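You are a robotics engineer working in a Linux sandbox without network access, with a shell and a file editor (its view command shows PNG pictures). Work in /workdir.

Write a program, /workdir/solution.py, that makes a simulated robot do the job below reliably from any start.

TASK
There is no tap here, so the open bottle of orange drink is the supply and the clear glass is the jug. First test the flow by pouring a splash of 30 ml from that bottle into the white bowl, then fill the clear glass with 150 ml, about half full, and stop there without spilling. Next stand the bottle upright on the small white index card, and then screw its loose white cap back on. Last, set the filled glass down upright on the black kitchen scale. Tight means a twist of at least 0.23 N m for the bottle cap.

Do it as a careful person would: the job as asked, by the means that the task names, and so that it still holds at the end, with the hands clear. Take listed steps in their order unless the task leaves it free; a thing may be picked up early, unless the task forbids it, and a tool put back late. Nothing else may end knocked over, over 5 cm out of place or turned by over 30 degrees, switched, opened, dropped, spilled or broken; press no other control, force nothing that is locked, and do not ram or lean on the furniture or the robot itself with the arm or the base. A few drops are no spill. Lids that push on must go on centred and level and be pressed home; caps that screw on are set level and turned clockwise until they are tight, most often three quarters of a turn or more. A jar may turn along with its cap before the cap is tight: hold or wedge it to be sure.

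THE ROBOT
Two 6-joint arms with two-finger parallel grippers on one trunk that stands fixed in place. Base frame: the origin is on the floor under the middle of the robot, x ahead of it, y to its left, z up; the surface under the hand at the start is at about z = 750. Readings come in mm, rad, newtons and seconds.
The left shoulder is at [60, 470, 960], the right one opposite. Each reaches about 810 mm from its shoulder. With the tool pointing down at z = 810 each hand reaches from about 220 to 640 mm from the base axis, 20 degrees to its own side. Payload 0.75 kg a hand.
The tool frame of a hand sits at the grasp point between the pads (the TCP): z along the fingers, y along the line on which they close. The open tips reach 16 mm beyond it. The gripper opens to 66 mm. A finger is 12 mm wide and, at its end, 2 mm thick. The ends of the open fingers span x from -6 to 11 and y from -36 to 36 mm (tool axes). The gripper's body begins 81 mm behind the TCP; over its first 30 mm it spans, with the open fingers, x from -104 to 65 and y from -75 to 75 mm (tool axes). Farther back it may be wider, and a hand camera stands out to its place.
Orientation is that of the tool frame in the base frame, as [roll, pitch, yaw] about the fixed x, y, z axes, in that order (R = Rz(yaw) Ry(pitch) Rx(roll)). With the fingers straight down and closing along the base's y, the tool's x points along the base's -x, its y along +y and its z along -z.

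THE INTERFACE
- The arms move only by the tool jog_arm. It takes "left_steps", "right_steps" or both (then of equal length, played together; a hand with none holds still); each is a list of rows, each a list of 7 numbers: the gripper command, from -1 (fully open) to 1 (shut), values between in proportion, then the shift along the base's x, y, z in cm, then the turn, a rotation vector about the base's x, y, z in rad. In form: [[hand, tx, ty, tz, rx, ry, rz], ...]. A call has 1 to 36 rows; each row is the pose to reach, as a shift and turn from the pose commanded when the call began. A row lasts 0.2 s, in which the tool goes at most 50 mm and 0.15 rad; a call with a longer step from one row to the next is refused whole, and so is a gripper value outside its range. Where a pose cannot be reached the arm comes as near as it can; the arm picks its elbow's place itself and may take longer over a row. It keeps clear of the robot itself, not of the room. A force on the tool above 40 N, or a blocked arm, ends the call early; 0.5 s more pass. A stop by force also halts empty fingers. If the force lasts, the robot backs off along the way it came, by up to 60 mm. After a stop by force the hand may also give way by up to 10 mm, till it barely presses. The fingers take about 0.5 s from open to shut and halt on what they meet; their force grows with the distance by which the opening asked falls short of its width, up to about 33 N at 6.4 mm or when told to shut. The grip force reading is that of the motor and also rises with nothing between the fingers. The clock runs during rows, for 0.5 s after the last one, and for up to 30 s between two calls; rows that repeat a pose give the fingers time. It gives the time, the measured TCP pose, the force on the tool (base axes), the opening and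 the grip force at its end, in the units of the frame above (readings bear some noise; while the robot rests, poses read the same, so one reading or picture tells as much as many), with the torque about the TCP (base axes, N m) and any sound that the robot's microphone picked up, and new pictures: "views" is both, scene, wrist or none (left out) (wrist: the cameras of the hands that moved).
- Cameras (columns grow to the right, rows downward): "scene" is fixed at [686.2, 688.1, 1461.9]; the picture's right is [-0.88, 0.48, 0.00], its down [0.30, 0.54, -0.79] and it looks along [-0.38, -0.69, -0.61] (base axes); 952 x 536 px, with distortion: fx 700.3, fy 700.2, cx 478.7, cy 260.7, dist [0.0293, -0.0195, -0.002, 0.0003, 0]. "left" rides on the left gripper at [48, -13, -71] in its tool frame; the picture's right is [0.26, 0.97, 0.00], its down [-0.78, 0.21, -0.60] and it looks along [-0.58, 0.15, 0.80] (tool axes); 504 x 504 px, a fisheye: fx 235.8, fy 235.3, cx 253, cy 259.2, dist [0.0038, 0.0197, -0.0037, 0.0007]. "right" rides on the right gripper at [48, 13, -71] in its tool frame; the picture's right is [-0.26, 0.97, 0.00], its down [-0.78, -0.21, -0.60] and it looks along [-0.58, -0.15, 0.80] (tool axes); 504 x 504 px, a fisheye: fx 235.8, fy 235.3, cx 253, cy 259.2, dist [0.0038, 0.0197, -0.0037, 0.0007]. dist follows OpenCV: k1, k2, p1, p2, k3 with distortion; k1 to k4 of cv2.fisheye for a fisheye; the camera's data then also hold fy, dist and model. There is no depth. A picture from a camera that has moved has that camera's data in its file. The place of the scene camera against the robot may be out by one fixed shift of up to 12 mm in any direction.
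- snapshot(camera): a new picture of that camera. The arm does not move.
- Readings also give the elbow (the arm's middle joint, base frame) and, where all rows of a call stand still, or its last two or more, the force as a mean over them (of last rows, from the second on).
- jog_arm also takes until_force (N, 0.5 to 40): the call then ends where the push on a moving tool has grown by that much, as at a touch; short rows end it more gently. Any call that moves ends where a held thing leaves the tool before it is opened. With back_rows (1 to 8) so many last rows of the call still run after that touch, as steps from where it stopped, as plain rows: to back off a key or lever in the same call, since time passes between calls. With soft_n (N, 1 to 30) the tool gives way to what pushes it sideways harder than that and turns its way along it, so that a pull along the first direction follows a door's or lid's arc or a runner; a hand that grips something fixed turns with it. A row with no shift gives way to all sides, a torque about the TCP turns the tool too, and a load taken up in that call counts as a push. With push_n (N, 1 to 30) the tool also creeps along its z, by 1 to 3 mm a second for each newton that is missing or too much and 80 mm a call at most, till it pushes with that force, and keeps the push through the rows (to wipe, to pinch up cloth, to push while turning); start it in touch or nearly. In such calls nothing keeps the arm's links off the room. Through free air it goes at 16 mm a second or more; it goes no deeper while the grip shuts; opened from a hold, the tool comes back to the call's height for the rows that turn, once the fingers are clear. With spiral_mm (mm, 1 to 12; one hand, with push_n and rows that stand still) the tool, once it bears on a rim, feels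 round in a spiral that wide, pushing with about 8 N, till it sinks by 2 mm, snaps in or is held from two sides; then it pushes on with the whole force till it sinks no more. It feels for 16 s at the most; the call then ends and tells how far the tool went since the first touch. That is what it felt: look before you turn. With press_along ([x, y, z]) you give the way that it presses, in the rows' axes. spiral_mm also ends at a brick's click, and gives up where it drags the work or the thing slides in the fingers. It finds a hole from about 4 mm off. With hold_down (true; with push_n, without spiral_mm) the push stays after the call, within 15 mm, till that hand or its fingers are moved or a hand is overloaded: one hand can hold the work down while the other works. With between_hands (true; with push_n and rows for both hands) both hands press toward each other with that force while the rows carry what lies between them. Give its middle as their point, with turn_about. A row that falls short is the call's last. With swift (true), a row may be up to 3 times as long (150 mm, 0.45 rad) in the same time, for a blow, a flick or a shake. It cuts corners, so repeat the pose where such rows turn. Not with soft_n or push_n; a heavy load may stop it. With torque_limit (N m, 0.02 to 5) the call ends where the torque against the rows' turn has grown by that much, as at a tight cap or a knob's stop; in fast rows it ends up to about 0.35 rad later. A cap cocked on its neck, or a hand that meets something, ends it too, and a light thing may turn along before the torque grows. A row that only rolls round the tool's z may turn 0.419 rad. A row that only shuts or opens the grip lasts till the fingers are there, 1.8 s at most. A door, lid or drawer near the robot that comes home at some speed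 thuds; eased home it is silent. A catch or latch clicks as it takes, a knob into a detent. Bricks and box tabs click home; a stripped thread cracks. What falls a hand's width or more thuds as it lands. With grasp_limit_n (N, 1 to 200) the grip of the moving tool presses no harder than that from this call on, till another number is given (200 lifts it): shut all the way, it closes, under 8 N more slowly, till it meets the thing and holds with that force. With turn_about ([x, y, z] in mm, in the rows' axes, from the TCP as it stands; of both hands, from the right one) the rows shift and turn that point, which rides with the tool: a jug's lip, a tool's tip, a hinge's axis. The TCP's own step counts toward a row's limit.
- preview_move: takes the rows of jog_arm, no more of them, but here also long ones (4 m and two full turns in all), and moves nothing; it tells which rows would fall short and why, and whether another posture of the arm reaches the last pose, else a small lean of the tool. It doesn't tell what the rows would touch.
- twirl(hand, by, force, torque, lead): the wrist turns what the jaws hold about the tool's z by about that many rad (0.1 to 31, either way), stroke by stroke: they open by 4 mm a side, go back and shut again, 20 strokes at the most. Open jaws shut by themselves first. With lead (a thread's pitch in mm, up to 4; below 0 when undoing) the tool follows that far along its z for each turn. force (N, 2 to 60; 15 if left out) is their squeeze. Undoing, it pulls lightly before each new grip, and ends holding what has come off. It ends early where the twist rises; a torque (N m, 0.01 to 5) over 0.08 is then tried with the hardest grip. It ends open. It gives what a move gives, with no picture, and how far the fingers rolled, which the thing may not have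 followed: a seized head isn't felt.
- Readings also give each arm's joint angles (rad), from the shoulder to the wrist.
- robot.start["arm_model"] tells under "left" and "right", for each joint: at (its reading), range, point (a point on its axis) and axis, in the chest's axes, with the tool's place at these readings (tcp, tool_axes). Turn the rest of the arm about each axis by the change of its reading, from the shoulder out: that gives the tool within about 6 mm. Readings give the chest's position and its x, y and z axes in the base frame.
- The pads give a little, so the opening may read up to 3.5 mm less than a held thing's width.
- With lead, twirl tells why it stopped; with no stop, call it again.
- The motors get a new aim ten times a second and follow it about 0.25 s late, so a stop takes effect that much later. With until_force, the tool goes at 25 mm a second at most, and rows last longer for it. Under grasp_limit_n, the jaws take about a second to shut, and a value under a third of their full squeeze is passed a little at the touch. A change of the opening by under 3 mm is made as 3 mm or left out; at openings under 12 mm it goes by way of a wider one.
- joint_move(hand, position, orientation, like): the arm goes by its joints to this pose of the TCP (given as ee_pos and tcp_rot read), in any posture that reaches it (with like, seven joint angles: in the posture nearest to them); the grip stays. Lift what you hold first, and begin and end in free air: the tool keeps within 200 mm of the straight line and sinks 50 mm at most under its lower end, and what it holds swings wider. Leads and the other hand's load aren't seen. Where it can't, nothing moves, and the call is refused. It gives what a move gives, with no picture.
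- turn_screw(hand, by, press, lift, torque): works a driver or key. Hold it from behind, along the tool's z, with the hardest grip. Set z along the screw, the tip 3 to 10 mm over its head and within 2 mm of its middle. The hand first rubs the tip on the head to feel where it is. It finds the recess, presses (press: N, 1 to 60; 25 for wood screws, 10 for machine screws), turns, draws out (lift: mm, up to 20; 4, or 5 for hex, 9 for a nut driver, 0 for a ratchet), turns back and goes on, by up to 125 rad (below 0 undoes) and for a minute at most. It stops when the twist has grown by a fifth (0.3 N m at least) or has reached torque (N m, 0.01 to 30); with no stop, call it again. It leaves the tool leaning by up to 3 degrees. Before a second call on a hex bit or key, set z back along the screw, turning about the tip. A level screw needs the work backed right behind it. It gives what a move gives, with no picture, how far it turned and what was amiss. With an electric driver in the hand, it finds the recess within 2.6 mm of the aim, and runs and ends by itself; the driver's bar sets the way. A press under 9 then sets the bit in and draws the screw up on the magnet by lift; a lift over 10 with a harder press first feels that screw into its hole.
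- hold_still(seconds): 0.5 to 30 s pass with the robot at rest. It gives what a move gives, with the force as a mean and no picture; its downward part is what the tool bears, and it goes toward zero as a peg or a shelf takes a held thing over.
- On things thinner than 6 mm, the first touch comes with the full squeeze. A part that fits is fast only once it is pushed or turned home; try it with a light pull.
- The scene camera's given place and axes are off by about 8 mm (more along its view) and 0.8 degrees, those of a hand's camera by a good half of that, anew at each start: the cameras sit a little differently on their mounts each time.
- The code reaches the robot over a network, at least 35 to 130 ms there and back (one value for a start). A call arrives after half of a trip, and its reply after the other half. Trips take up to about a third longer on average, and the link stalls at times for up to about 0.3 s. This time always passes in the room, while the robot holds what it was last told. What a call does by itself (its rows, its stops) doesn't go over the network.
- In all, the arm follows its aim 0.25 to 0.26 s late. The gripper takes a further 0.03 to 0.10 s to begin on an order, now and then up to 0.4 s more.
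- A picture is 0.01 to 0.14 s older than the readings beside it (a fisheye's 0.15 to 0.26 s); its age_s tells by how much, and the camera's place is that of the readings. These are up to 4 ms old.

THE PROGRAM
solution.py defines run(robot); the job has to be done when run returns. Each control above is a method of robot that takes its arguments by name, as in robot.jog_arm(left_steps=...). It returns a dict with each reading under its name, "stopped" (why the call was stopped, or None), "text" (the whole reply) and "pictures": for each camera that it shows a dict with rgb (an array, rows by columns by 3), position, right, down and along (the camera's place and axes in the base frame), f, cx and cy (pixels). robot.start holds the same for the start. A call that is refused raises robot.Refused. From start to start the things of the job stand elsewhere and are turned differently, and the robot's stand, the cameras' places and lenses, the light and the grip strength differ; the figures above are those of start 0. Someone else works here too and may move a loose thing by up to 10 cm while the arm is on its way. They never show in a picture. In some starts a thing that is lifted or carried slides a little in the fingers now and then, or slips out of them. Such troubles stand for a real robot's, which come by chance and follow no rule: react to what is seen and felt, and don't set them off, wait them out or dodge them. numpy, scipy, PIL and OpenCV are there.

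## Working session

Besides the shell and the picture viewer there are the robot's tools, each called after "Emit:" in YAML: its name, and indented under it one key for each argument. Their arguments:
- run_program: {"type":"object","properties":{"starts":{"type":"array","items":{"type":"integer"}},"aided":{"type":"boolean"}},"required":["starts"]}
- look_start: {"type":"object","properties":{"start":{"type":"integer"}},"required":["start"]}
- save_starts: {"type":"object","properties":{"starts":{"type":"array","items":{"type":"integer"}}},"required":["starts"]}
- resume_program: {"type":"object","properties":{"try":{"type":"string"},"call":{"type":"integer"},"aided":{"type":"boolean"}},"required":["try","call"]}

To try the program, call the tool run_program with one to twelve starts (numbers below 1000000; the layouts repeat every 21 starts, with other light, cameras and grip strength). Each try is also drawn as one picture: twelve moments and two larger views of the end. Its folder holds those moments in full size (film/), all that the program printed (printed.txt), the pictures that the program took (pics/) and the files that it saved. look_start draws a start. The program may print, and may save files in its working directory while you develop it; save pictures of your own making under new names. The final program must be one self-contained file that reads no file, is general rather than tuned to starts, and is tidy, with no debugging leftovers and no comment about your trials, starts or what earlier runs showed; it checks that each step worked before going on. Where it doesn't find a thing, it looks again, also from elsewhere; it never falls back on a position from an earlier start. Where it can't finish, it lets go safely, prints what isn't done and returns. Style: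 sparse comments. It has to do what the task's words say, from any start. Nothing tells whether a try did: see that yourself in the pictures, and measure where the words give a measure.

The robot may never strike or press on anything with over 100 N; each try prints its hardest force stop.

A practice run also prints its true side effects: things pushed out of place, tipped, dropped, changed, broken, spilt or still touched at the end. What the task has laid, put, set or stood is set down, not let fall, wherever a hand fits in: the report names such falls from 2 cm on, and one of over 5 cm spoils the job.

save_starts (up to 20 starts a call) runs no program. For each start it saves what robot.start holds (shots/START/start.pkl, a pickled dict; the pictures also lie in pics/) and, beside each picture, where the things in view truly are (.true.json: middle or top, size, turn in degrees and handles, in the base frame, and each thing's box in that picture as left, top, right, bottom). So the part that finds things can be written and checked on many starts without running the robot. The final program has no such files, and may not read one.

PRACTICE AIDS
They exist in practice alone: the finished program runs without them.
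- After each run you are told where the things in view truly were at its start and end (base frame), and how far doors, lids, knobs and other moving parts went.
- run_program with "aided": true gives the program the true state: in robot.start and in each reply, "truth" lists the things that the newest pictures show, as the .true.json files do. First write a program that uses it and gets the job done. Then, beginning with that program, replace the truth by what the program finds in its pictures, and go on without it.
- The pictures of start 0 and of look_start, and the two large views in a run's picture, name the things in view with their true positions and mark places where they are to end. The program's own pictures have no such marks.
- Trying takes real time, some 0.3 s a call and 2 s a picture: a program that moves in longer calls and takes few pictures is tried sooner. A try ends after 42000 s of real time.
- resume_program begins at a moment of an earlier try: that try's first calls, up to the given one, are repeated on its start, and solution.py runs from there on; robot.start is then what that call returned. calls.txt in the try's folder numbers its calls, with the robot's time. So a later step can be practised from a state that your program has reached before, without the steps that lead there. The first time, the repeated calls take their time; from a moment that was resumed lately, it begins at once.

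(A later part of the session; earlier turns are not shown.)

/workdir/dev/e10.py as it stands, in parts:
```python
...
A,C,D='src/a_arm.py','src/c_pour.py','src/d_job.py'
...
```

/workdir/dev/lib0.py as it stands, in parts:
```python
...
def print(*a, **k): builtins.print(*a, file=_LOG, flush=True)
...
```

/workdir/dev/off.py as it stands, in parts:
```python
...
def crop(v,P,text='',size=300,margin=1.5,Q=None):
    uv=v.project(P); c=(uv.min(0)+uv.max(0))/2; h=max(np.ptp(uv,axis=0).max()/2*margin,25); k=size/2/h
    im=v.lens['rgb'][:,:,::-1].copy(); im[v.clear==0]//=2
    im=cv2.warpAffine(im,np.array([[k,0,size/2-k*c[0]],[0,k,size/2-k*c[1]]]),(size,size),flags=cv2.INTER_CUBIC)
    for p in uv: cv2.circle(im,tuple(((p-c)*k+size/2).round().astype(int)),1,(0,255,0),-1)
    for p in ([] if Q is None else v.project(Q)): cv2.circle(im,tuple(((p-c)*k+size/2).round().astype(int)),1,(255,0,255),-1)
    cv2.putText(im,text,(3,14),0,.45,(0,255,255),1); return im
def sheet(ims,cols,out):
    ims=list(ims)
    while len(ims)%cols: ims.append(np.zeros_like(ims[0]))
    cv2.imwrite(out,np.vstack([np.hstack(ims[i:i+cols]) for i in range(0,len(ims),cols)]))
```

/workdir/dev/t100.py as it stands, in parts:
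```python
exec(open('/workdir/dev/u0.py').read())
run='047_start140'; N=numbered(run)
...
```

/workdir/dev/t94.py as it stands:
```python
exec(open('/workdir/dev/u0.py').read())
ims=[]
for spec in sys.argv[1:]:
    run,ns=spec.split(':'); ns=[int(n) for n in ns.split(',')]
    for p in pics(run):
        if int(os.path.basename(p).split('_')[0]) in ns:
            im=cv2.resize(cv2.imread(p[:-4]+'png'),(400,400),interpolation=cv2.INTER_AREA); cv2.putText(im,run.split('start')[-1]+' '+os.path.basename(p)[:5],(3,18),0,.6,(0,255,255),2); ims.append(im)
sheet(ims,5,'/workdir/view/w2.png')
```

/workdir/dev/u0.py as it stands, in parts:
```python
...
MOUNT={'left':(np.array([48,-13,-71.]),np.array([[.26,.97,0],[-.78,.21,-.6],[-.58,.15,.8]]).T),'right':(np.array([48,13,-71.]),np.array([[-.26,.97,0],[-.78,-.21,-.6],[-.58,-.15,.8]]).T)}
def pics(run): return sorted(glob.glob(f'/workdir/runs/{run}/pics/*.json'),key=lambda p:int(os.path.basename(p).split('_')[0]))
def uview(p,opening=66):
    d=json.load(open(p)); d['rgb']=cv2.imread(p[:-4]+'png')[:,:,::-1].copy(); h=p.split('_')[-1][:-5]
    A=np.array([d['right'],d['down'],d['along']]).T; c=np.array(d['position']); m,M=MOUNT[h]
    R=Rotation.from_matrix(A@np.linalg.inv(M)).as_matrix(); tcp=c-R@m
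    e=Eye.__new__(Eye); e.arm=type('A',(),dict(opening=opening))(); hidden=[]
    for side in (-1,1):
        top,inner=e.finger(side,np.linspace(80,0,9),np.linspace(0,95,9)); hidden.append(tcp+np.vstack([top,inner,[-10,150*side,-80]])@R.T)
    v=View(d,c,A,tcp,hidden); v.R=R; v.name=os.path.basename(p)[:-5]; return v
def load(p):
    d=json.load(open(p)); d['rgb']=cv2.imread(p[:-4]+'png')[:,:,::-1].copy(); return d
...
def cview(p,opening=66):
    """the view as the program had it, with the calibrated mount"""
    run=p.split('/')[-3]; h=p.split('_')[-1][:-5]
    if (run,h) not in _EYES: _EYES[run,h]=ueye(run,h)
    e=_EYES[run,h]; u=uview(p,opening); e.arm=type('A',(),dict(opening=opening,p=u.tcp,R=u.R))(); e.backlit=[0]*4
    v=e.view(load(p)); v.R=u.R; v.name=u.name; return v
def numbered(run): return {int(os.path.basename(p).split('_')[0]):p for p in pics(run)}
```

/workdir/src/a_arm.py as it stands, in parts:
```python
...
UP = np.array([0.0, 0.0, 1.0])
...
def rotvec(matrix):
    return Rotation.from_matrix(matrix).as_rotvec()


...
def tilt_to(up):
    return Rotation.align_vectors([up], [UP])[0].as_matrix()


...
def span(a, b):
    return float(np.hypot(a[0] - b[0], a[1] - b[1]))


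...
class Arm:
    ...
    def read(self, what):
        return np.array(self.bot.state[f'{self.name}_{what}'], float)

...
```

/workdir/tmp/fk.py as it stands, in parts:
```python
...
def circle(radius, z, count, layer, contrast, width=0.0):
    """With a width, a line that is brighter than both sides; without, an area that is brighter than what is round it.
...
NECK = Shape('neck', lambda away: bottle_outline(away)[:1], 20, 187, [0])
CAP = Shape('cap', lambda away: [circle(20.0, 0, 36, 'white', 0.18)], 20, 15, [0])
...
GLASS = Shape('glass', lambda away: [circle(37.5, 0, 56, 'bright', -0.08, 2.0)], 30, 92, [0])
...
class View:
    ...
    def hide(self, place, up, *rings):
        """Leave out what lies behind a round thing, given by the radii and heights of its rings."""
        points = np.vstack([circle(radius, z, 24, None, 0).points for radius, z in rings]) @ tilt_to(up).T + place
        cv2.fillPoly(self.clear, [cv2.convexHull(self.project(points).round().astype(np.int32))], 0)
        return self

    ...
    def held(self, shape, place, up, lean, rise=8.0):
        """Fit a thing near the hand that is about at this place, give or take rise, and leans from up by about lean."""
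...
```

View /workdir/view/w2.png

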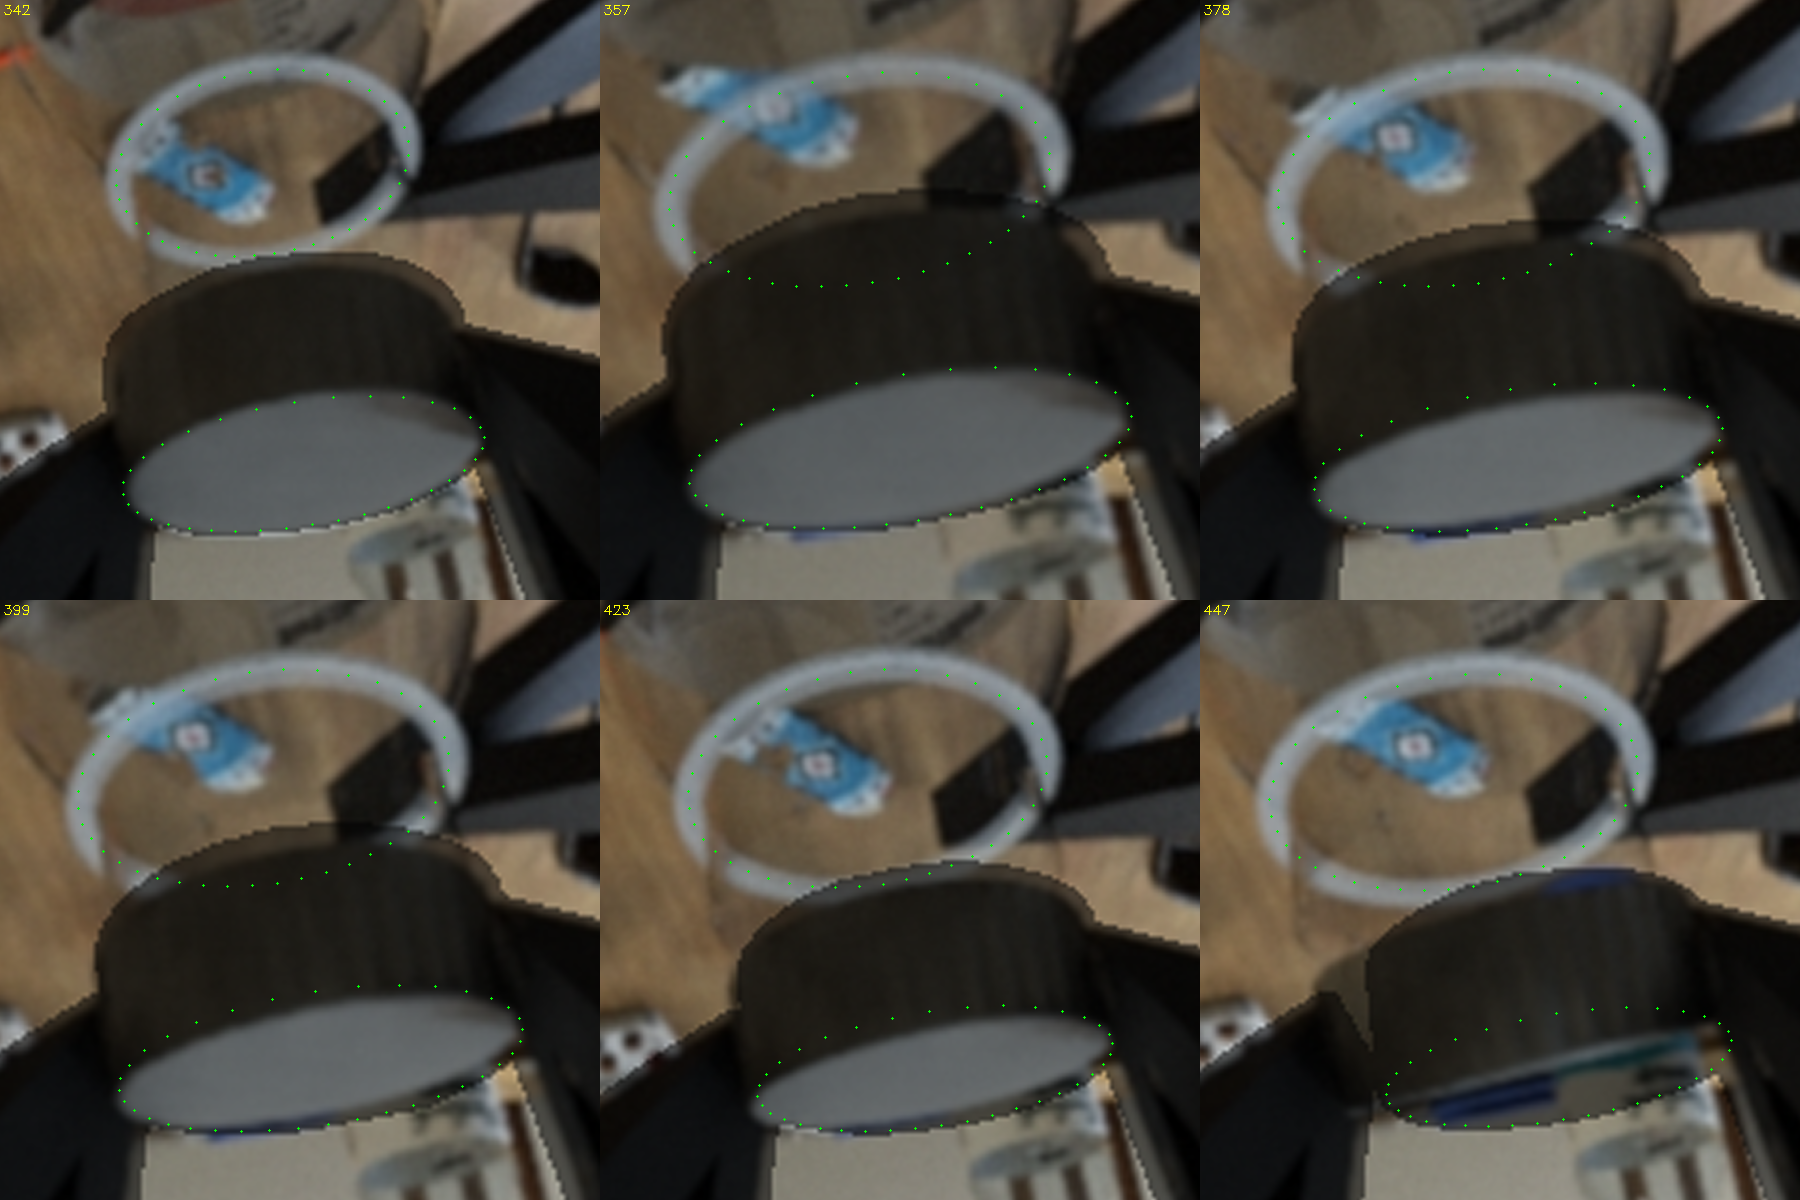

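```bash
cd /workdir; cat > dev/t101.py <<'EOF'
exec(open('/workdir/dev/u0.py').read())
from multiprocessing import Pool
def one(run):
    out=[]
    P=pics(run); nums=[(int(os.path.basename(p).split('_')[0]),p) for p in P if 'scene' not in p]
    def pose(p):
        d=json.load(open(p)); A=np.array([d['right'],d['down'],d['along']]).T; m,M=MOUNT['right']
        R=Rotation.from_matrix(A@np.linalg.inv(M)).as_matrix(); return np.array(d['position'])-R@m,R
    for i in range(2,len(nums)):
        (n,p),(m,q),(l,o)=nums[i],nums[i-1],nums[i-2]
        if not all('right' in x for x in (p,q,o)) or n-m<9 or m-l>4: continue
        (a,A),(b,B)=pose(p),pose(q)
        if not(940<a[2]<1010 and 8<b[2]-a[2]<40 and span(a,b)<30 and abs(rotvec(A@B.T)[2])<0.1 and A[2,0]<0.3): continue
        row=f'{run} {n:3d} pitch {np.arcsin(-A[2,2]):.2f} dz {a[2]-b[2]:5.1f}'
        up=None; ok=True
        for x in (q,p):
            v=cview(x,39); R=v.R; tcp=v.tcp
            if up is None:
                best=max((v.held(CAP,tcp+R@np.array([5,0,10.])+UP*d,UP,0.2) for d in (0,5)),key=lambda s:s.score)
                if best.score<0.6: ok=False; break
            else: best=v.held(CAP,tcp+R@pt,R@ax,0.2)
            pt,ax=R.T@(best.place-tcp),R.T@best.up
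            if up is None: ax0=ax
            v.hide(best.place,best.up,(21,0),(21,-15))
            up=R@ax0
            ring=max((v.held(NECK,best.place-up*d,up,0.06,12) for d in ((45,) if x==q else (24,31))),key=lambda s:s.score)
            u=ring.up; ahead=np.cross(R[:,1],u); d=best.place-ring.place
            row+=' | ah %5.1f sd %5.1f up %4.1f (%.2f) tilt %5.2f %5.2f'%(d@ahead,d@np.cross(u,ahead),d@u,ring.score,best.up@ahead,best.up@np.cross(u,ahead))
        if ok: out.append(row+' turned %.2f'%(np.arctan2(-ax[0],-ax[2])-np.arctan2(-ax0[0],-ax0[2])))
    return out
runs=[os.path.basename(r) for k in sys.argv[1:] for r in sorted(glob.glob(f'/workdir/runs/{k}*'))]
with Pool(4) as pool:
    for out in pool.imap(one,runs): print('\n'.join(out),flush=True)
EOF
nproc; time OMP_NUM_THREADS=1 OPENBLAS_NUM_THREADS=1 timeout 500 python3 dev/t101.py 047 042 046 045 044 | cut -c1-175
```

```text
2
047_start137 330 pitch 1.05 dz -18.8 | ah  -3.9 sd  -1.3 up 45.1 (0.90) tilt -0.08 -0.02 | ah   5.6 sd  -0.8 up 12.8 (0.71) tilt  0.04 -0.03 turned 0.05
047_start138 267 pitch 1.54 dz -17.2 | ah  -0.2 sd   0.3 up 41.0 (0.71) tilt -0.00 -0.01 | ah   2.6 sd  -1.1 up 15.7 (0.54) tilt  0.04  0.00 turned 0.05
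047_start139 377 pitch 1.27 dz -20.8 | ah   2.1 sd  -0.4 up 41.0 (0.82) tilt -0.01 -0.02 | ah   3.5 sd  -1.4 up 13.0 (0.61) tilt  0.08  0.02 turned 0.09
047_start140 357 pitch 0.90 dz -14.2 | ah   0.5 sd  -3.7 up 43.5 (1.00) tilt -0.02 -0.03 | ah  -0.5 sd  -1.5 up 29.3 (0.86) tilt  0.04 -0.06 turned 0.07
047_start140 378 pitch 0.90 dz -17.0 | ah   2.6 sd  -3.6 up 46.1 (1.00) tilt  0.05 -0.03 | ah   4.0 sd  -1.1 up 29.5 (0.90) tilt  0.08 -0.03 turned 0.06
047_start140 399 pitch 0.90 dz -17.6 | ah   2.8 sd  -1.5 up 45.6 (0.97) tilt  0.09 -0.01 | ah   4.0 sd  -1.2 up 29.6 (0.90) tilt  0.08 -0.03 turned 0.02
047_start140 423 pitch 0.89 dz -20.9 | ah   2.3 sd   0.2 up 48.9 (0.98) tilt  0.09 -0.02 | ah  13.2 sd  -1.1 up 29.1 (0.96) tilt  0.10 -0.02 turned 0.03
047_start140 447 pitch 0.89 dz -20.4 | ah   4.4 sd  -0.4 up 47.0 (0.93) tilt  0.10 -0.01 | ah   9.3 sd   1.5 up 28.5 (0.99) tilt  0.28 -0.01 turned 0.19
047_start141 324 pitch 1.12 dz -24.3 | ah  -1.8 sd   1.9 up 44.4 (0.89) tilt -0.06  0.03 | ah   3.6 sd  -0.7 up 15.2 (0.73) tilt  0.03 -0.00 turned 0.05
047_start142 269 pitch 1.26 dz -22.5 | ah   0.5 sd  -1.1 up 43.8 (0.83) tilt -0.03 -0.03 | ah   4.6 sd  -0.8 up 12.1 (0.73) tilt  0.00  0.02 turned 0.01
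042_start129 328 pitch 0.97 dz -17.1 | ah   0.5 sd   4.0 up 43.5 (0.97) tilt -0.09  0.00 | ah   0.3 sd   3.0 up 27.3 (0.64) tilt -0.04  0.08 turned -0.01
042_start129 351 pitch 0.97 dz -14.9 | ah  -4.2 sd  -1.5 up 43.1 (0.77) tilt -0.09 -0.01 | ah -15.8 sd  11.7 up 30.6 (0.49) tilt -0.03  0.17 turned 0.04
042_start129 375 pitch 0.96 dz -17.0 | ah  -0.4 sd   0.4 up 47.8 (0.77) tilt -0.01 -0.01 | ah   7.2 sd  -1.6 up 29.3 (0.53) tilt  0.19 -0.05 turned 0.08
042_start129 398 pitch 0.97 dz -16.3 | ah   0.6 sd  -3.4 up 45.9 (0.80) tilt  0.04 -0.03 | ah  10.1 sd  -2.9 up 30.3 (0.71) tilt -0.00 -0.05 turned -0.00
042_start129 425 pitch 0.97 dz -18.1 | ah   3.1 sd  -2.1 up 47.4 (0.80) tilt -0.00 -0.03 | ah  -4.5 sd  -1.6 up 29.1 (0.62) tilt -0.18 -0.06 turned 0.00
042_start129 452 pitch 0.97 dz -17.6 | ah  -3.3 sd  -2.5 up 47.2 (0.82) tilt  0.02 -0.05 | ah  -1.2 sd   1.8 up 31.3 (0.64) tilt -0.02 -0.01 turned 0.01
042_start129 563 pitch 1.03 dz -16.2 | ah  12.2 sd  -5.9 up 41.7 (0.70) tilt  0.11 -0.07 | ah   6.8 sd  -1.9 up 28.2 (0.55) tilt  0.07 -0.04 turned 0.02
042_start129 584 pitch 1.02 dz -16.4 | ah   7.6 sd  -3.3 up 45.1 (0.71) tilt  0.14 -0.06 | ah  -1.5 sd   1.6 up 29.2 (0.57) tilt -0.08  0.05 turned 0.01
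042_start129 606 pitch 1.02 dz -15.5 | ah   9.6 sd  -2.2 up 43.6 (0.75) tilt  0.14 -0.06 | ah   4.9 sd  -3.5 up 29.5 (0.54) tilt  0.05 -0.04 turned 0.05
042_start129 628 pitch 1.02 dz -15.9 | ah  13.1 sd  -6.4 up 42.0 (0.69) tilt  0.13 -0.10 | ah  -2.6 sd   1.0 up 31.8 (0.51) tilt  0.03  0.03 turned 0.04
042_start129 649 pitch 1.03 dz -13.2 | ah  14.6 sd  -6.3 up 38.4 (0.72) tilt  0.14 -0.09 | ah   9.9 sd  -4.3 up 26.2 (0.56) tilt  0.03 -0.07 turned 0.02
042_start129 730 pitch 1.02 dz -16.4 | ah   1.9 sd   0.3 up 46.7 (0.96) tilt -0.02 -0.03 | ah  -3.1 sd   0.3 up 29.9 (0.82) tilt -0.04 -0.05 turned 0.01
042_start129 754 pitch 1.02 dz -26.2 | ah   2.3 sd  -1.8 up 46.0 (0.97) tilt -0.04 -0.03 | ah   4.4 sd  -0.3 up 14.9 (0.73) tilt -0.00 -0.02 turned 0.02


042_start132 348 pitch 1.53 dz  -8.9 | ah   2.0 sd  -0.5 up 36.7 (0.74) tilt -0.01 -0.01 | ah   3.5 sd  -1.3 up 11.6 (0.58) tilt  0.00  0.01 turned 0.01
042_start132 370 pitch 1.53 dz -15.7 | ah  -0.4 sd  -1.0 up 43.0 (0.75) tilt -0.00  0.00 | ah   2.5 sd  -0.2 up 15.6 (0.66) tilt -0.02  0.00 turned -0.00
042_start132 392 pitch 1.52 dz -13.9 | ah  -0.2 sd   0.5 up 42.5 (0.73) tilt  0.00  0.01 | ah   4.1 sd  -1.3 up  9.5 (0.61) tilt -0.02  0.03 turned 0.00
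042_start132 414 pitch 1.54 dz -21.7 | ah   0.3 sd  -1.0 up 42.2 (0.68) tilt -0.01  0.00 | ah   0.9 sd  -1.0 up 18.9 (0.57) tilt -0.00  0.03 turned 0.00
042_start133 278 pitch 0.85 dz -21.2 | ah  -1.3 sd  -3.4 up 43.6 (1.00) tilt -0.10 -0.05 | ah   5.4 sd  -0.4 up 14.0 (0.75) tilt -0.02 -0.05 turned 0.02
042_start134 318 pitch 1.25 dz -22.6 | ah  -2.3 sd  -3.9 up 44.3 (0.87) tilt -0.04 -0.07 | ah  -0.1 sd   0.1 up 21.3 (0.68) tilt  0.01  0.03 turned 0.00
042_start135 333 pitch 1.10 dz -16.1 | ah  -1.2 sd   2.3 up 44.0 (0.89) tilt -0.04 -0.00 | ah -10.4 sd   1.5 up 40.5 (0.75) tilt  0.02  0.05 turned -0.01
042_start135 353 pitch 1.10 dz -15.0 | ah  -1.8 sd   0.7 up 45.3 (0.81) tilt -0.08 -0.02 | ah   0.5 sd   1.5 up 27.3 (0.67) tilt -0.02  0.04 turned 0.01
042_start135 372 pitch 1.10 dz -14.5 | ah  -1.0 sd   3.0 up 43.9 (0.76) tilt -0.06  0.01 | ah  -0.9 sd   2.3 up 28.7 (0.62) tilt  0.02  0.03 turned 0.03
042_start135 395 pitch 1.10 dz -14.2 | ah  -1.0 sd   1.2 up 44.5 (0.81) tilt -0.06  0.01 | ah   0.3 sd   0.7 up 26.8 (0.66) tilt  0.01 -0.00 turned 0.02
042_start135 418 pitch 1.09 dz -14.7 | ah  -2.1 sd  -0.0 up 44.5 (0.74) tilt -0.05 -0.00 | ah   4.9 sd   3.5 up 31.1 (0.73) tilt  0.07  0.02 turned 0.09
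042_start135 442 pitch 1.10 dz -17.1 | ah  -0.7 sd  -0.2 up 47.7 (0.84) tilt  0.00 -0.01 | ah   2.2 sd   4.5 up 29.6 (0.71) tilt  0.02  0.03 turned 0.00
042_start135 531 pitch 1.14 dz -13.2 | ah  -0.7 sd   0.2 up 44.0 (0.88) tilt -0.07 -0.00 | ah   0.4 sd   0.5 up 27.0 (0.78) tilt -0.01  0.01 turned -0.01
042_start135 554 pitch 1.17 dz -23.5 | ah   0.0 sd   0.9 up 45.5 (0.90) tilt -0.07 -0.01 | ah   1.2 sd   0.0 up 18.3 (0.73) tilt -0.03  0.03 turned -0.00
042_start136 386 pitch 1.10 dz -14.4 | ah  -0.3 sd  -0.1 up 40.6 (0.90) tilt -0.12 -0.00 | ah   1.3 sd  -0.4 up 17.3 (0.66) tilt -0.01  0.01 turned -0.00
042_start136 408 pitch 1.10 dz -12.6 | ah   0.4 sd  -0.4 up 36.8 (0.88) tilt -0.11 -0.01 | ah   3.5 sd  -0.2 up 15.0 (0.73) tilt -0.02 -0.01 turned -0.00
042_start136 428 pitch 1.10 dz  -9.7 | ah  -1.2 sd  -0.5 up 34.0 (0.83) tilt -0.06 -0.03 | ah   3.9 sd  -0.5 up 14.1 (0.71) tilt -0.03 -0.01 turned -0.01
042_start136 446 pitch 1.11 dz -12.4 | ah  -0.1 sd  -1.0 up 37.6 (0.85) tilt -0.11 -0.00 | ah   6.9 sd  -0.6 up 10.3 (0.71) tilt -0.02 -0.03 turned 0.00
042_start136 462 pitch 1.12 dz  -9.3 | ah  -1.7 sd  -2.0 up 34.5 (0.78) tilt -0.05 -0.02 | ah   2.6 sd  -0.5 up 15.9 (0.73) tilt -0.02 -0.01 turned 0.00
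042_start136 481 pitch 1.11 dz -11.6 | ah  -0.8 sd  -2.3 up 37.5 (0.86) tilt -0.08 -0.02 | ah   7.6 sd  -0.9 up  9.4 (0.72) tilt -0.03 -0.03 turned -0.01
042_start136 559 pitch 1.10 dz -17.8 | ah  -0.2 sd   0.6 up 42.3 (0.89) tilt -0.09 -0.04 | ah   9.1 sd  -1.1 up  7.7 (0.73) tilt  0.03 -0.08 turned 0.03
042_start136 583 pitch 1.11 dz -18.2 | ah  -0.8 sd  -2.3 up 41.1 (0.90) tilt -0.08 -0.04 | ah   1.2 sd  -0.8 up 17.1 (0.66) tilt  0.01 -0.01 turned 0.03
046_start125 139 pitch 1.55 dz -19.6 | ah   2.1 sd  -0.7 up 38.3 (0.77) tilt -0.01 -0.02 | ah  -0.9 sd   0.2 up 26.1 (0.63) tilt  0.00 -0.00 turned 0.01
046_start132 156 pitch 1.54 dz -23.7 | ah  -1.1 sd   0.4 up 49.2 (0.75) tilt  0.00 -0.01 | ah   0.3 sd  -0.5 up 21.9 (0.60) tilt  0.03  0.02 turned 0.03
045_start116 179 pitch 1.12 dz -20.8 | ah   1.8 sd   0.8 up 42.5 (0.90) tilt -0.06 -0.01 | ah   1.1 sd  -0.5 up 17.6 (0.68) tilt  0.01 -0.00 turned 0.03
045_start125 145 pitch 1.55 dz -19.8 | ah  -0.2 sd  -3.3 up 43.7 (0.77) tilt -0.01 -0.02 | ah   0.1 sd  -0.0 up 20.0 (0.54) tilt -0.01  0.00 turned -0.00
045_start129 181 pitch 1.03 dz -24.8 | ah   1.9 sd  -1.9 up 47.0 (1.00) tilt -0.03 -0.03 | ah   1.9 sd   0.1 up 20.3 (0.75) tilt  0.02 -0.02 turned 0.01
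045_start135 175 pitch 1.10 dz -25.4 | ah  -1.1 sd   1.9 up 46.4 (0.91) tilt -0.05 -0.01 | ah   3.8 sd  -0.9 up 14.4 (0.71) tilt  0.00 -0.01 turned 0.03
044_start116 167 pitch 1.05 dz -25.3 | ah  -1.0 sd   0.1 up 46.2 (0.92) tilt -0.06 -0.01 | ah   2.3 sd  -0.4 up 16.4 (0.68) tilt  0.02  0.02 turned 0.04
044_start117 140 pitch 1.53 dz -14.2 | ah   0.3 sd   2.6 up 42.5 (0.73) tilt -0.00  0.01 | ah   1.4 sd  -0.3 up 17.6 (0.60) tilt -0.01 -0.00 turned 0.00
044_start117 161 pitch 1.54 dz -22.7 | ah  -2.2 sd   4.4 up 43.7 (0.68) tilt -0.00  0.01 | ah   0.6 sd  -1.5 up 21.3 (0.63) tilt  0.04  0.01 turned 0.04
044_start125 150 pitch 1.55 dz -14.4 | ah  -0.2 sd  -0.2 up 43.8 (0.77) tilt -0.01 -0.00 | ah   2.4 sd   0.6 up 22.2 (0.71) tilt -0.00  0.01 turned 0.00
044_start125 172 pitch 1.55 dz -21.6 | ah  -0.1 sd   0.4 up 40.7 (0.77) tilt -0.01 -0.01 | ah  -1.5 sd  -0.2 up 28.1 (0.57) tilt -0.00 -0.01 turned 0.00
044_start127 126 pitch 1.46 dz -23.2 | ah  -0.2 sd   1.5 up 46.8 (0.80) tilt -0.00  0.00 | ah   4.2 sd   0.1 up 13.0 (0.42) tilt -0.42  0.45 turned -0.49
044_start129 154 pitch 0.96 dz -14.9 | ah  -1.3 sd   0.5 up 44.8 (0.94) tilt -0.03  0.03 | ah   3.5 sd  -0.8 up 24.3 (0.83) tilt  0.02  0.03 turned -0.00
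044_start129 180 pitch 0.97 dz -23.4 | ah  -5.0 sd   0.9 up 44.6 (0.92) tilt -0.05  0.07 | ah   5.0 sd  -0.3 up 13.5 (0.68) tilt  0.03  0.02 turned 0.04
044_start130 142 pitch 1.16 dz -18.9 | ah   3.7 sd  -1.1 up 40.2 (0.90) tilt -0.04 -0.00 | ah   3.6 sd  -0.7 up 15.7 (0.73) tilt -0.01 -0.00 turned 0.00
044_start134 147 pitch 1.12 dz -20.9 | ah   0.6 sd  -7.3 up 43.7 (0.93) tilt -0.06 -0.12 | ah  -0.5 sd  -0.4 up 22.3 (0.75) tilt  0.00 -0.03 turned 0.00
044_start135 146 pitch 1.11 dz -22.2 | ah   0.1 sd   0.0 up 43.3 (0.90) tilt -0.04 -0.00 | ah   2.7 sd  -0.2 up 15.6 (0.68) tilt  0.01 -0.00 turned 0.04
real	0m20.034s
user	0m38.190s
sys	0m1.033s
```

```bash
cd /workdir; cat > dev/t102.py <<'EOF'
exec(open('/workdir/dev/u0.py').read())
run='047_start140'; N=numbered(run)
pt=ax=None
for n in (315,340,342,360,362,381,383,402,404,426,429,451):
    v=cview(N[n],39); R=v.R; tcp=v.tcp
    if pt is None: pt,ax=np.array([3,0.6,6.4]),np.array([-0.6,0,-0.8])
    s=v.held(CAP,tcp+R@pt,R@ax,0.03)
    if s.score>0.42: pt,ax=R.T@(s.place-tcp),R.T@s.up*[1,0,1]
    print(n,pt.round(1),'%.3f'%np.arctan2(-ax[0],-ax[2]),round(s.score,2))
print()
ims=[]
def glass(run,ns):
    N=numbered(run); pt=None
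    for n in ns:
        v=cview(N[n],4); R=v.R; tcp=v.tcp
        if pt is None or n in fresh:
            best=max((v.held(GLASS,tcp+R@np.array([-1,s*38,16.])+UP*22-np.cross(UP,R[:,1])*3,UP,0.05) for s in (-1,1)),key=lambda s:s.score)
        else: best=max((v.held(GLASS,tcp+R@pt-UP*d,R@ax,0.15) for d in (0,10)),key=lambda s:s.score)
        pt,ax=R.T@(best.place-tcp),R.T@best.up
        tip=tcp+R@[6,0,16]
        # height of the rim over the fingertip, at the pinched wall
        side=(tip-best.place)-best.up*((tip-best.place)@best.up)
        print(run,n,'tcp',tcp.round(0),'pitch %.2f'%np.arcsin(-R[2,2]),'pt',pt.round(1),'ax',ax.round(2),'depth %.1f'%((best.place-tip)@best.up),round(best.score,2))
        ims.append(crop(v,best.place+circle(37.5,0,56,None,0).points@tilt_to(best.up).T,run[-3:]+' '+str(n),480,1.4))
fresh=(483,)
glass('047_start139',(462,464,465,483,485,488))
for r in ('042_start132',): print(r,[int(os.path.basename(p).split('_')[0]) for p in pics(r)][-22:])
sheet(ims,3,'view/w2.png')
EOF
python3 dev/t102.py
```

```text
315 [2.7 0.6 6.9] 0.627 0.9
340 [3.  0.9 6.2] 0.632 0.87
342 [2.  0.3 7.9] 0.625 0.89
360 [1.3 0.5 8.5] 0.676 0.86
362 [1.2 0.3 8.9] 0.680 0.89
381 [1.  0.3 9. ] 0.723 0.9
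383 [1.5 0.5 8.2] 0.729 0.88
402 [1.2 0.3 8.7] 0.736 0.89
404 [1.7 0.4 7.9] 0.741 0.89
426 [1.4 0.6 8.2] 0.766 0.88
429 [1.7 0.4 7.8] 0.771 0.87
451 [-2.7  5.8 13.8] 0.944 0.74

047_start139 462 tcp [496. 156. 838.] pitch 1.40 pt [  7.7  34.1 -10.6] ax [ 0.17  0.01 -0.99] depth 26.9 0.64
047_start139 464 tcp [497. 156. 874.] pitch 1.40 pt [ 6.6 36.4 -0.1] ax [ 0.15 -0.02 -0.99] depth 15.1 0.79
047_start139 465 tcp [497. 156. 874.] pitch 1.40 pt [ 6.5 36.5  0.4] ax [ 0.12 -0.03 -0.99] depth 14.6 0.79
047_start139 483 tcp [503. 175. 833.] pitch 1.36 pt [ 10.2  31.7 -17.3] ax [ 0.17  0.   -0.99] depth 33.7 0.49
047_start139 485 tcp [502. 176. 867.] pitch 1.37 pt [10.3 34.1 -8.6] ax [ 0.16 -0.16 -0.97] depth 19.3 0.72
047_start139 488 tcp [326.  86. 878.] pitch 1.33 pt [ 9.5 37.7  1. ] ax [-0.06 -0.26 -0.96] depth 4.4 0.64
042_start132 [414, 419, 421, 431, 441, 449, 462, 478, 479, 484, 486, 490, 493, 498, 501, 511, 515, 519, 524, 527, 533, 548]
```

View /workdir/view/w2.png

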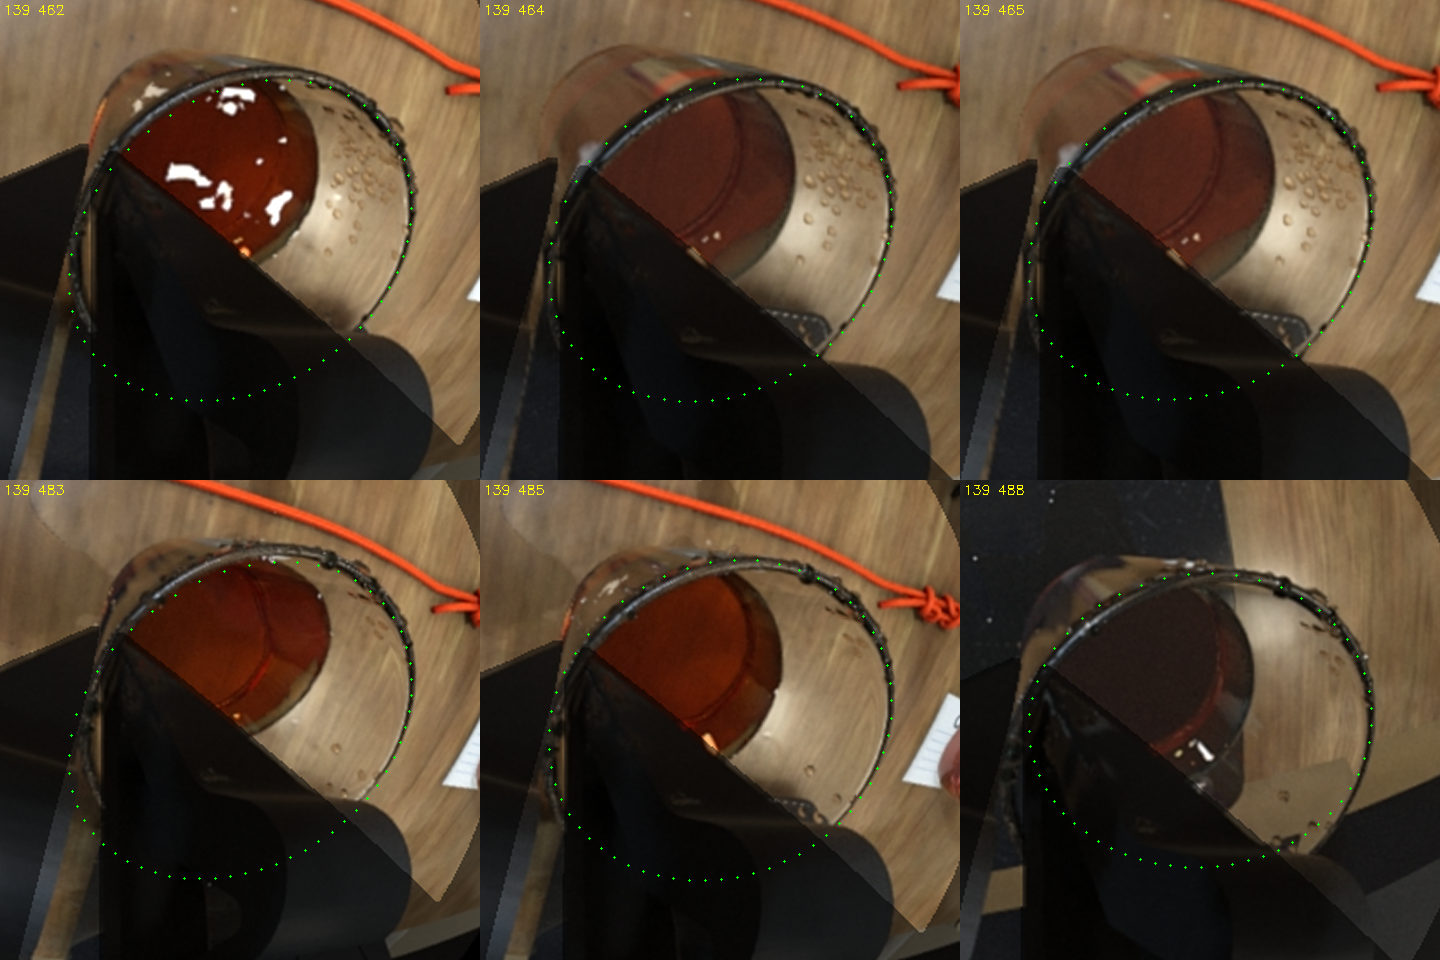

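```bash
cd /workdir; cat > dev/t103.py <<'EOF'
exec(open('/workdir/dev/u0.py').read())
def pose(p):
    d=json.load(open(p)); A=np.array([d['right'],d['down'],d['along']]).T; m,M=MOUNT['left']
    R=Rotation.from_matrix(A@np.linalg.inv(M)).as_matrix(); return np.array(d['position'])-R@m,R
for k in sys.argv[1:]:
  for r in sorted(glob.glob(f'/workdir/runs/{k}*')):
    run=os.path.basename(r); txt=open(r+'/printed.txt').read()
    if 'Done.' not in txt: continue
    P=[p for p in pics(run) if 'left' in p][-9:]
    Z=[pose(p) for p in P]
    i=max(j for j in range(len(Z)-1) if Z[j][0][2]<850)
    print(run,'slipstart' if 'lost' in txt else '         ','pitch %.2f'%np.arcsin(-Z[i][1][2,2]),'grip z %.0f'%Z[i][0][2],'then',[int(round(z[0][2]-Z[i][0][2])) for z in Z[i+1:]],'slide %.1f'%(Z[-1][0][2]-Z[i][0][2]-68),[os.path.basename(p)[:3] for p in P[i:]])
EOF
python3 dev/t103.py 029 035 042 047; python3 dev/t94.py 042_start132:490,493,498,501,511,515,519,524,527,533 047_start137:$(ls runs/047_start137/pics/*left.png | xargs -n1 basename | sort -n | tail -5 | cut -d_ -f1 | paste -sd,)
```

```text
029_start105           pitch 1.39 grip z 832 then [33, 62, 72] slide 3.6 ['522', '525', '531', '544']
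029_start106           pitch 1.03 grip z 838 then [38, 60, 67] slide -0.6 ['542', '544', '551', '565']
029_start107           pitch 1.37 grip z 831 then [38, 59, 68] slide 0.3 ['375', '379', '383', '397']
029_start108           pitch 1.36 grip z 832 then [33, 63, 70] slide 1.7 ['372', '375', '379', '393']
029_start110 slipstart pitch 1.34 grip z 825 then [35, 64, 68] slide 0.3 ['529', '532', '538', '552']
029_start111           pitch 1.32 grip z 824 then [36, 62, 68] slide -0.1 ['740', '743', '749', '762']
029_start112           pitch 1.40 grip z 827 then [33, 61, 66] slide -1.9 ['393', '397', '404', '418']
029_start114 slipstart pitch 1.33 grip z 832 then [34, 62, 68] slide -0.5 ['534', '537', '543', '558']
029_start115           pitch 1.18 grip z 822 then [32, 62, 69] slide 1.3 ['415', '418', '426', '439']
029_start116           pitch 1.18 grip z 831 then [32, 58, 71] slide 3.5 ['475', '477', '483', '498']
035_start118 slipstart pitch 1.37 grip z 828 then [34, 62, 67] slide -1.5 ['816', '819', '824', '837']
035_start119           pitch 1.38 grip z 832 then [33, 63, 67] slide -1.5 ['484', '487', '493', '507']
035_start121           pitch 1.36 grip z 829 then [33, 64, 68] slide -0.1 ['407', '410', '416', '429']
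035_start122           pitch 1.31 grip z 826 then [35, 64, 67] slide -1.3 ['451', '455', '461', '475']
035_start123           pitch 1.38 grip z 831 then [35, 63, 66] slide -1.9 ['444', '446', '453', '465']
035_start124           pitch 1.37 grip z 833 then [31, 63, 68] slide 0.1 ['446', '448', '453', '468']
035_start125           pitch 1.31 grip z 835 then [36, 64, 70] slide 1.8 ['433', '436', '441', '456']
035_start126           pitch 1.38 grip z 839 then [37, 57, 63] slide -5.2 ['477', '479', '485', '501']
035_start127           pitch 1.04 grip z 836 then [40, 65, 68] slide 0.4 ['407', '409', '417', '434']
035_start128           pitch 1.40 grip z 827 then [31, 62, 68] slide 0.5 ['355', '357', '361', '373']
042_start129           pitch 1.38 grip z 831 then [35, 64, 69] slide 1.2 ['842', '845', '849', '860']
042_start131           pitch 1.31 grip z 827 then [32, 66, 66] slide -1.5 ['395', '397', '405', '418']
042_start132 slipstart pitch 1.32 grip z 829 then [36, 65, 69] slide 1.3 ['524', '527', '533', '548']
042_start133           pitch 1.38 grip z 833 then [34, 60, 68] slide -0.2 ['410', '412', '419', '431']
042_start134           pitch 1.08 grip z 831 then [36, 64, 71] slide 3.2 ['399', '401', '409', '424']
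042_start136 slipstart pitch 1.33 grip z 826 then [36, 61, 70] slide 2.0 ['676', '679', '685', '699']
047_start137           pitch 1.21 grip z 829 then [38, 52, 72] slide 4.3 ['415', '421', '424', '439']
047_start138           pitch 1.36 grip z 827 then [33, 43, 67] slide -1.1 ['351', '354', '358', '373']
047_start139 slipstart pitch 1.36 grip z 833 then [35, 45, 67] slide -1.1 ['483', '485', '488', '502']
047_start141           pitch 1.38 grip z 831 then [36, 53, 67] slide -1.2 ['410', '413', '418', '431']
047_start142           pitch 1.33 grip z 832 then [34, 50, 69] slide 0.6 ['383', '387', '392', '405']
```

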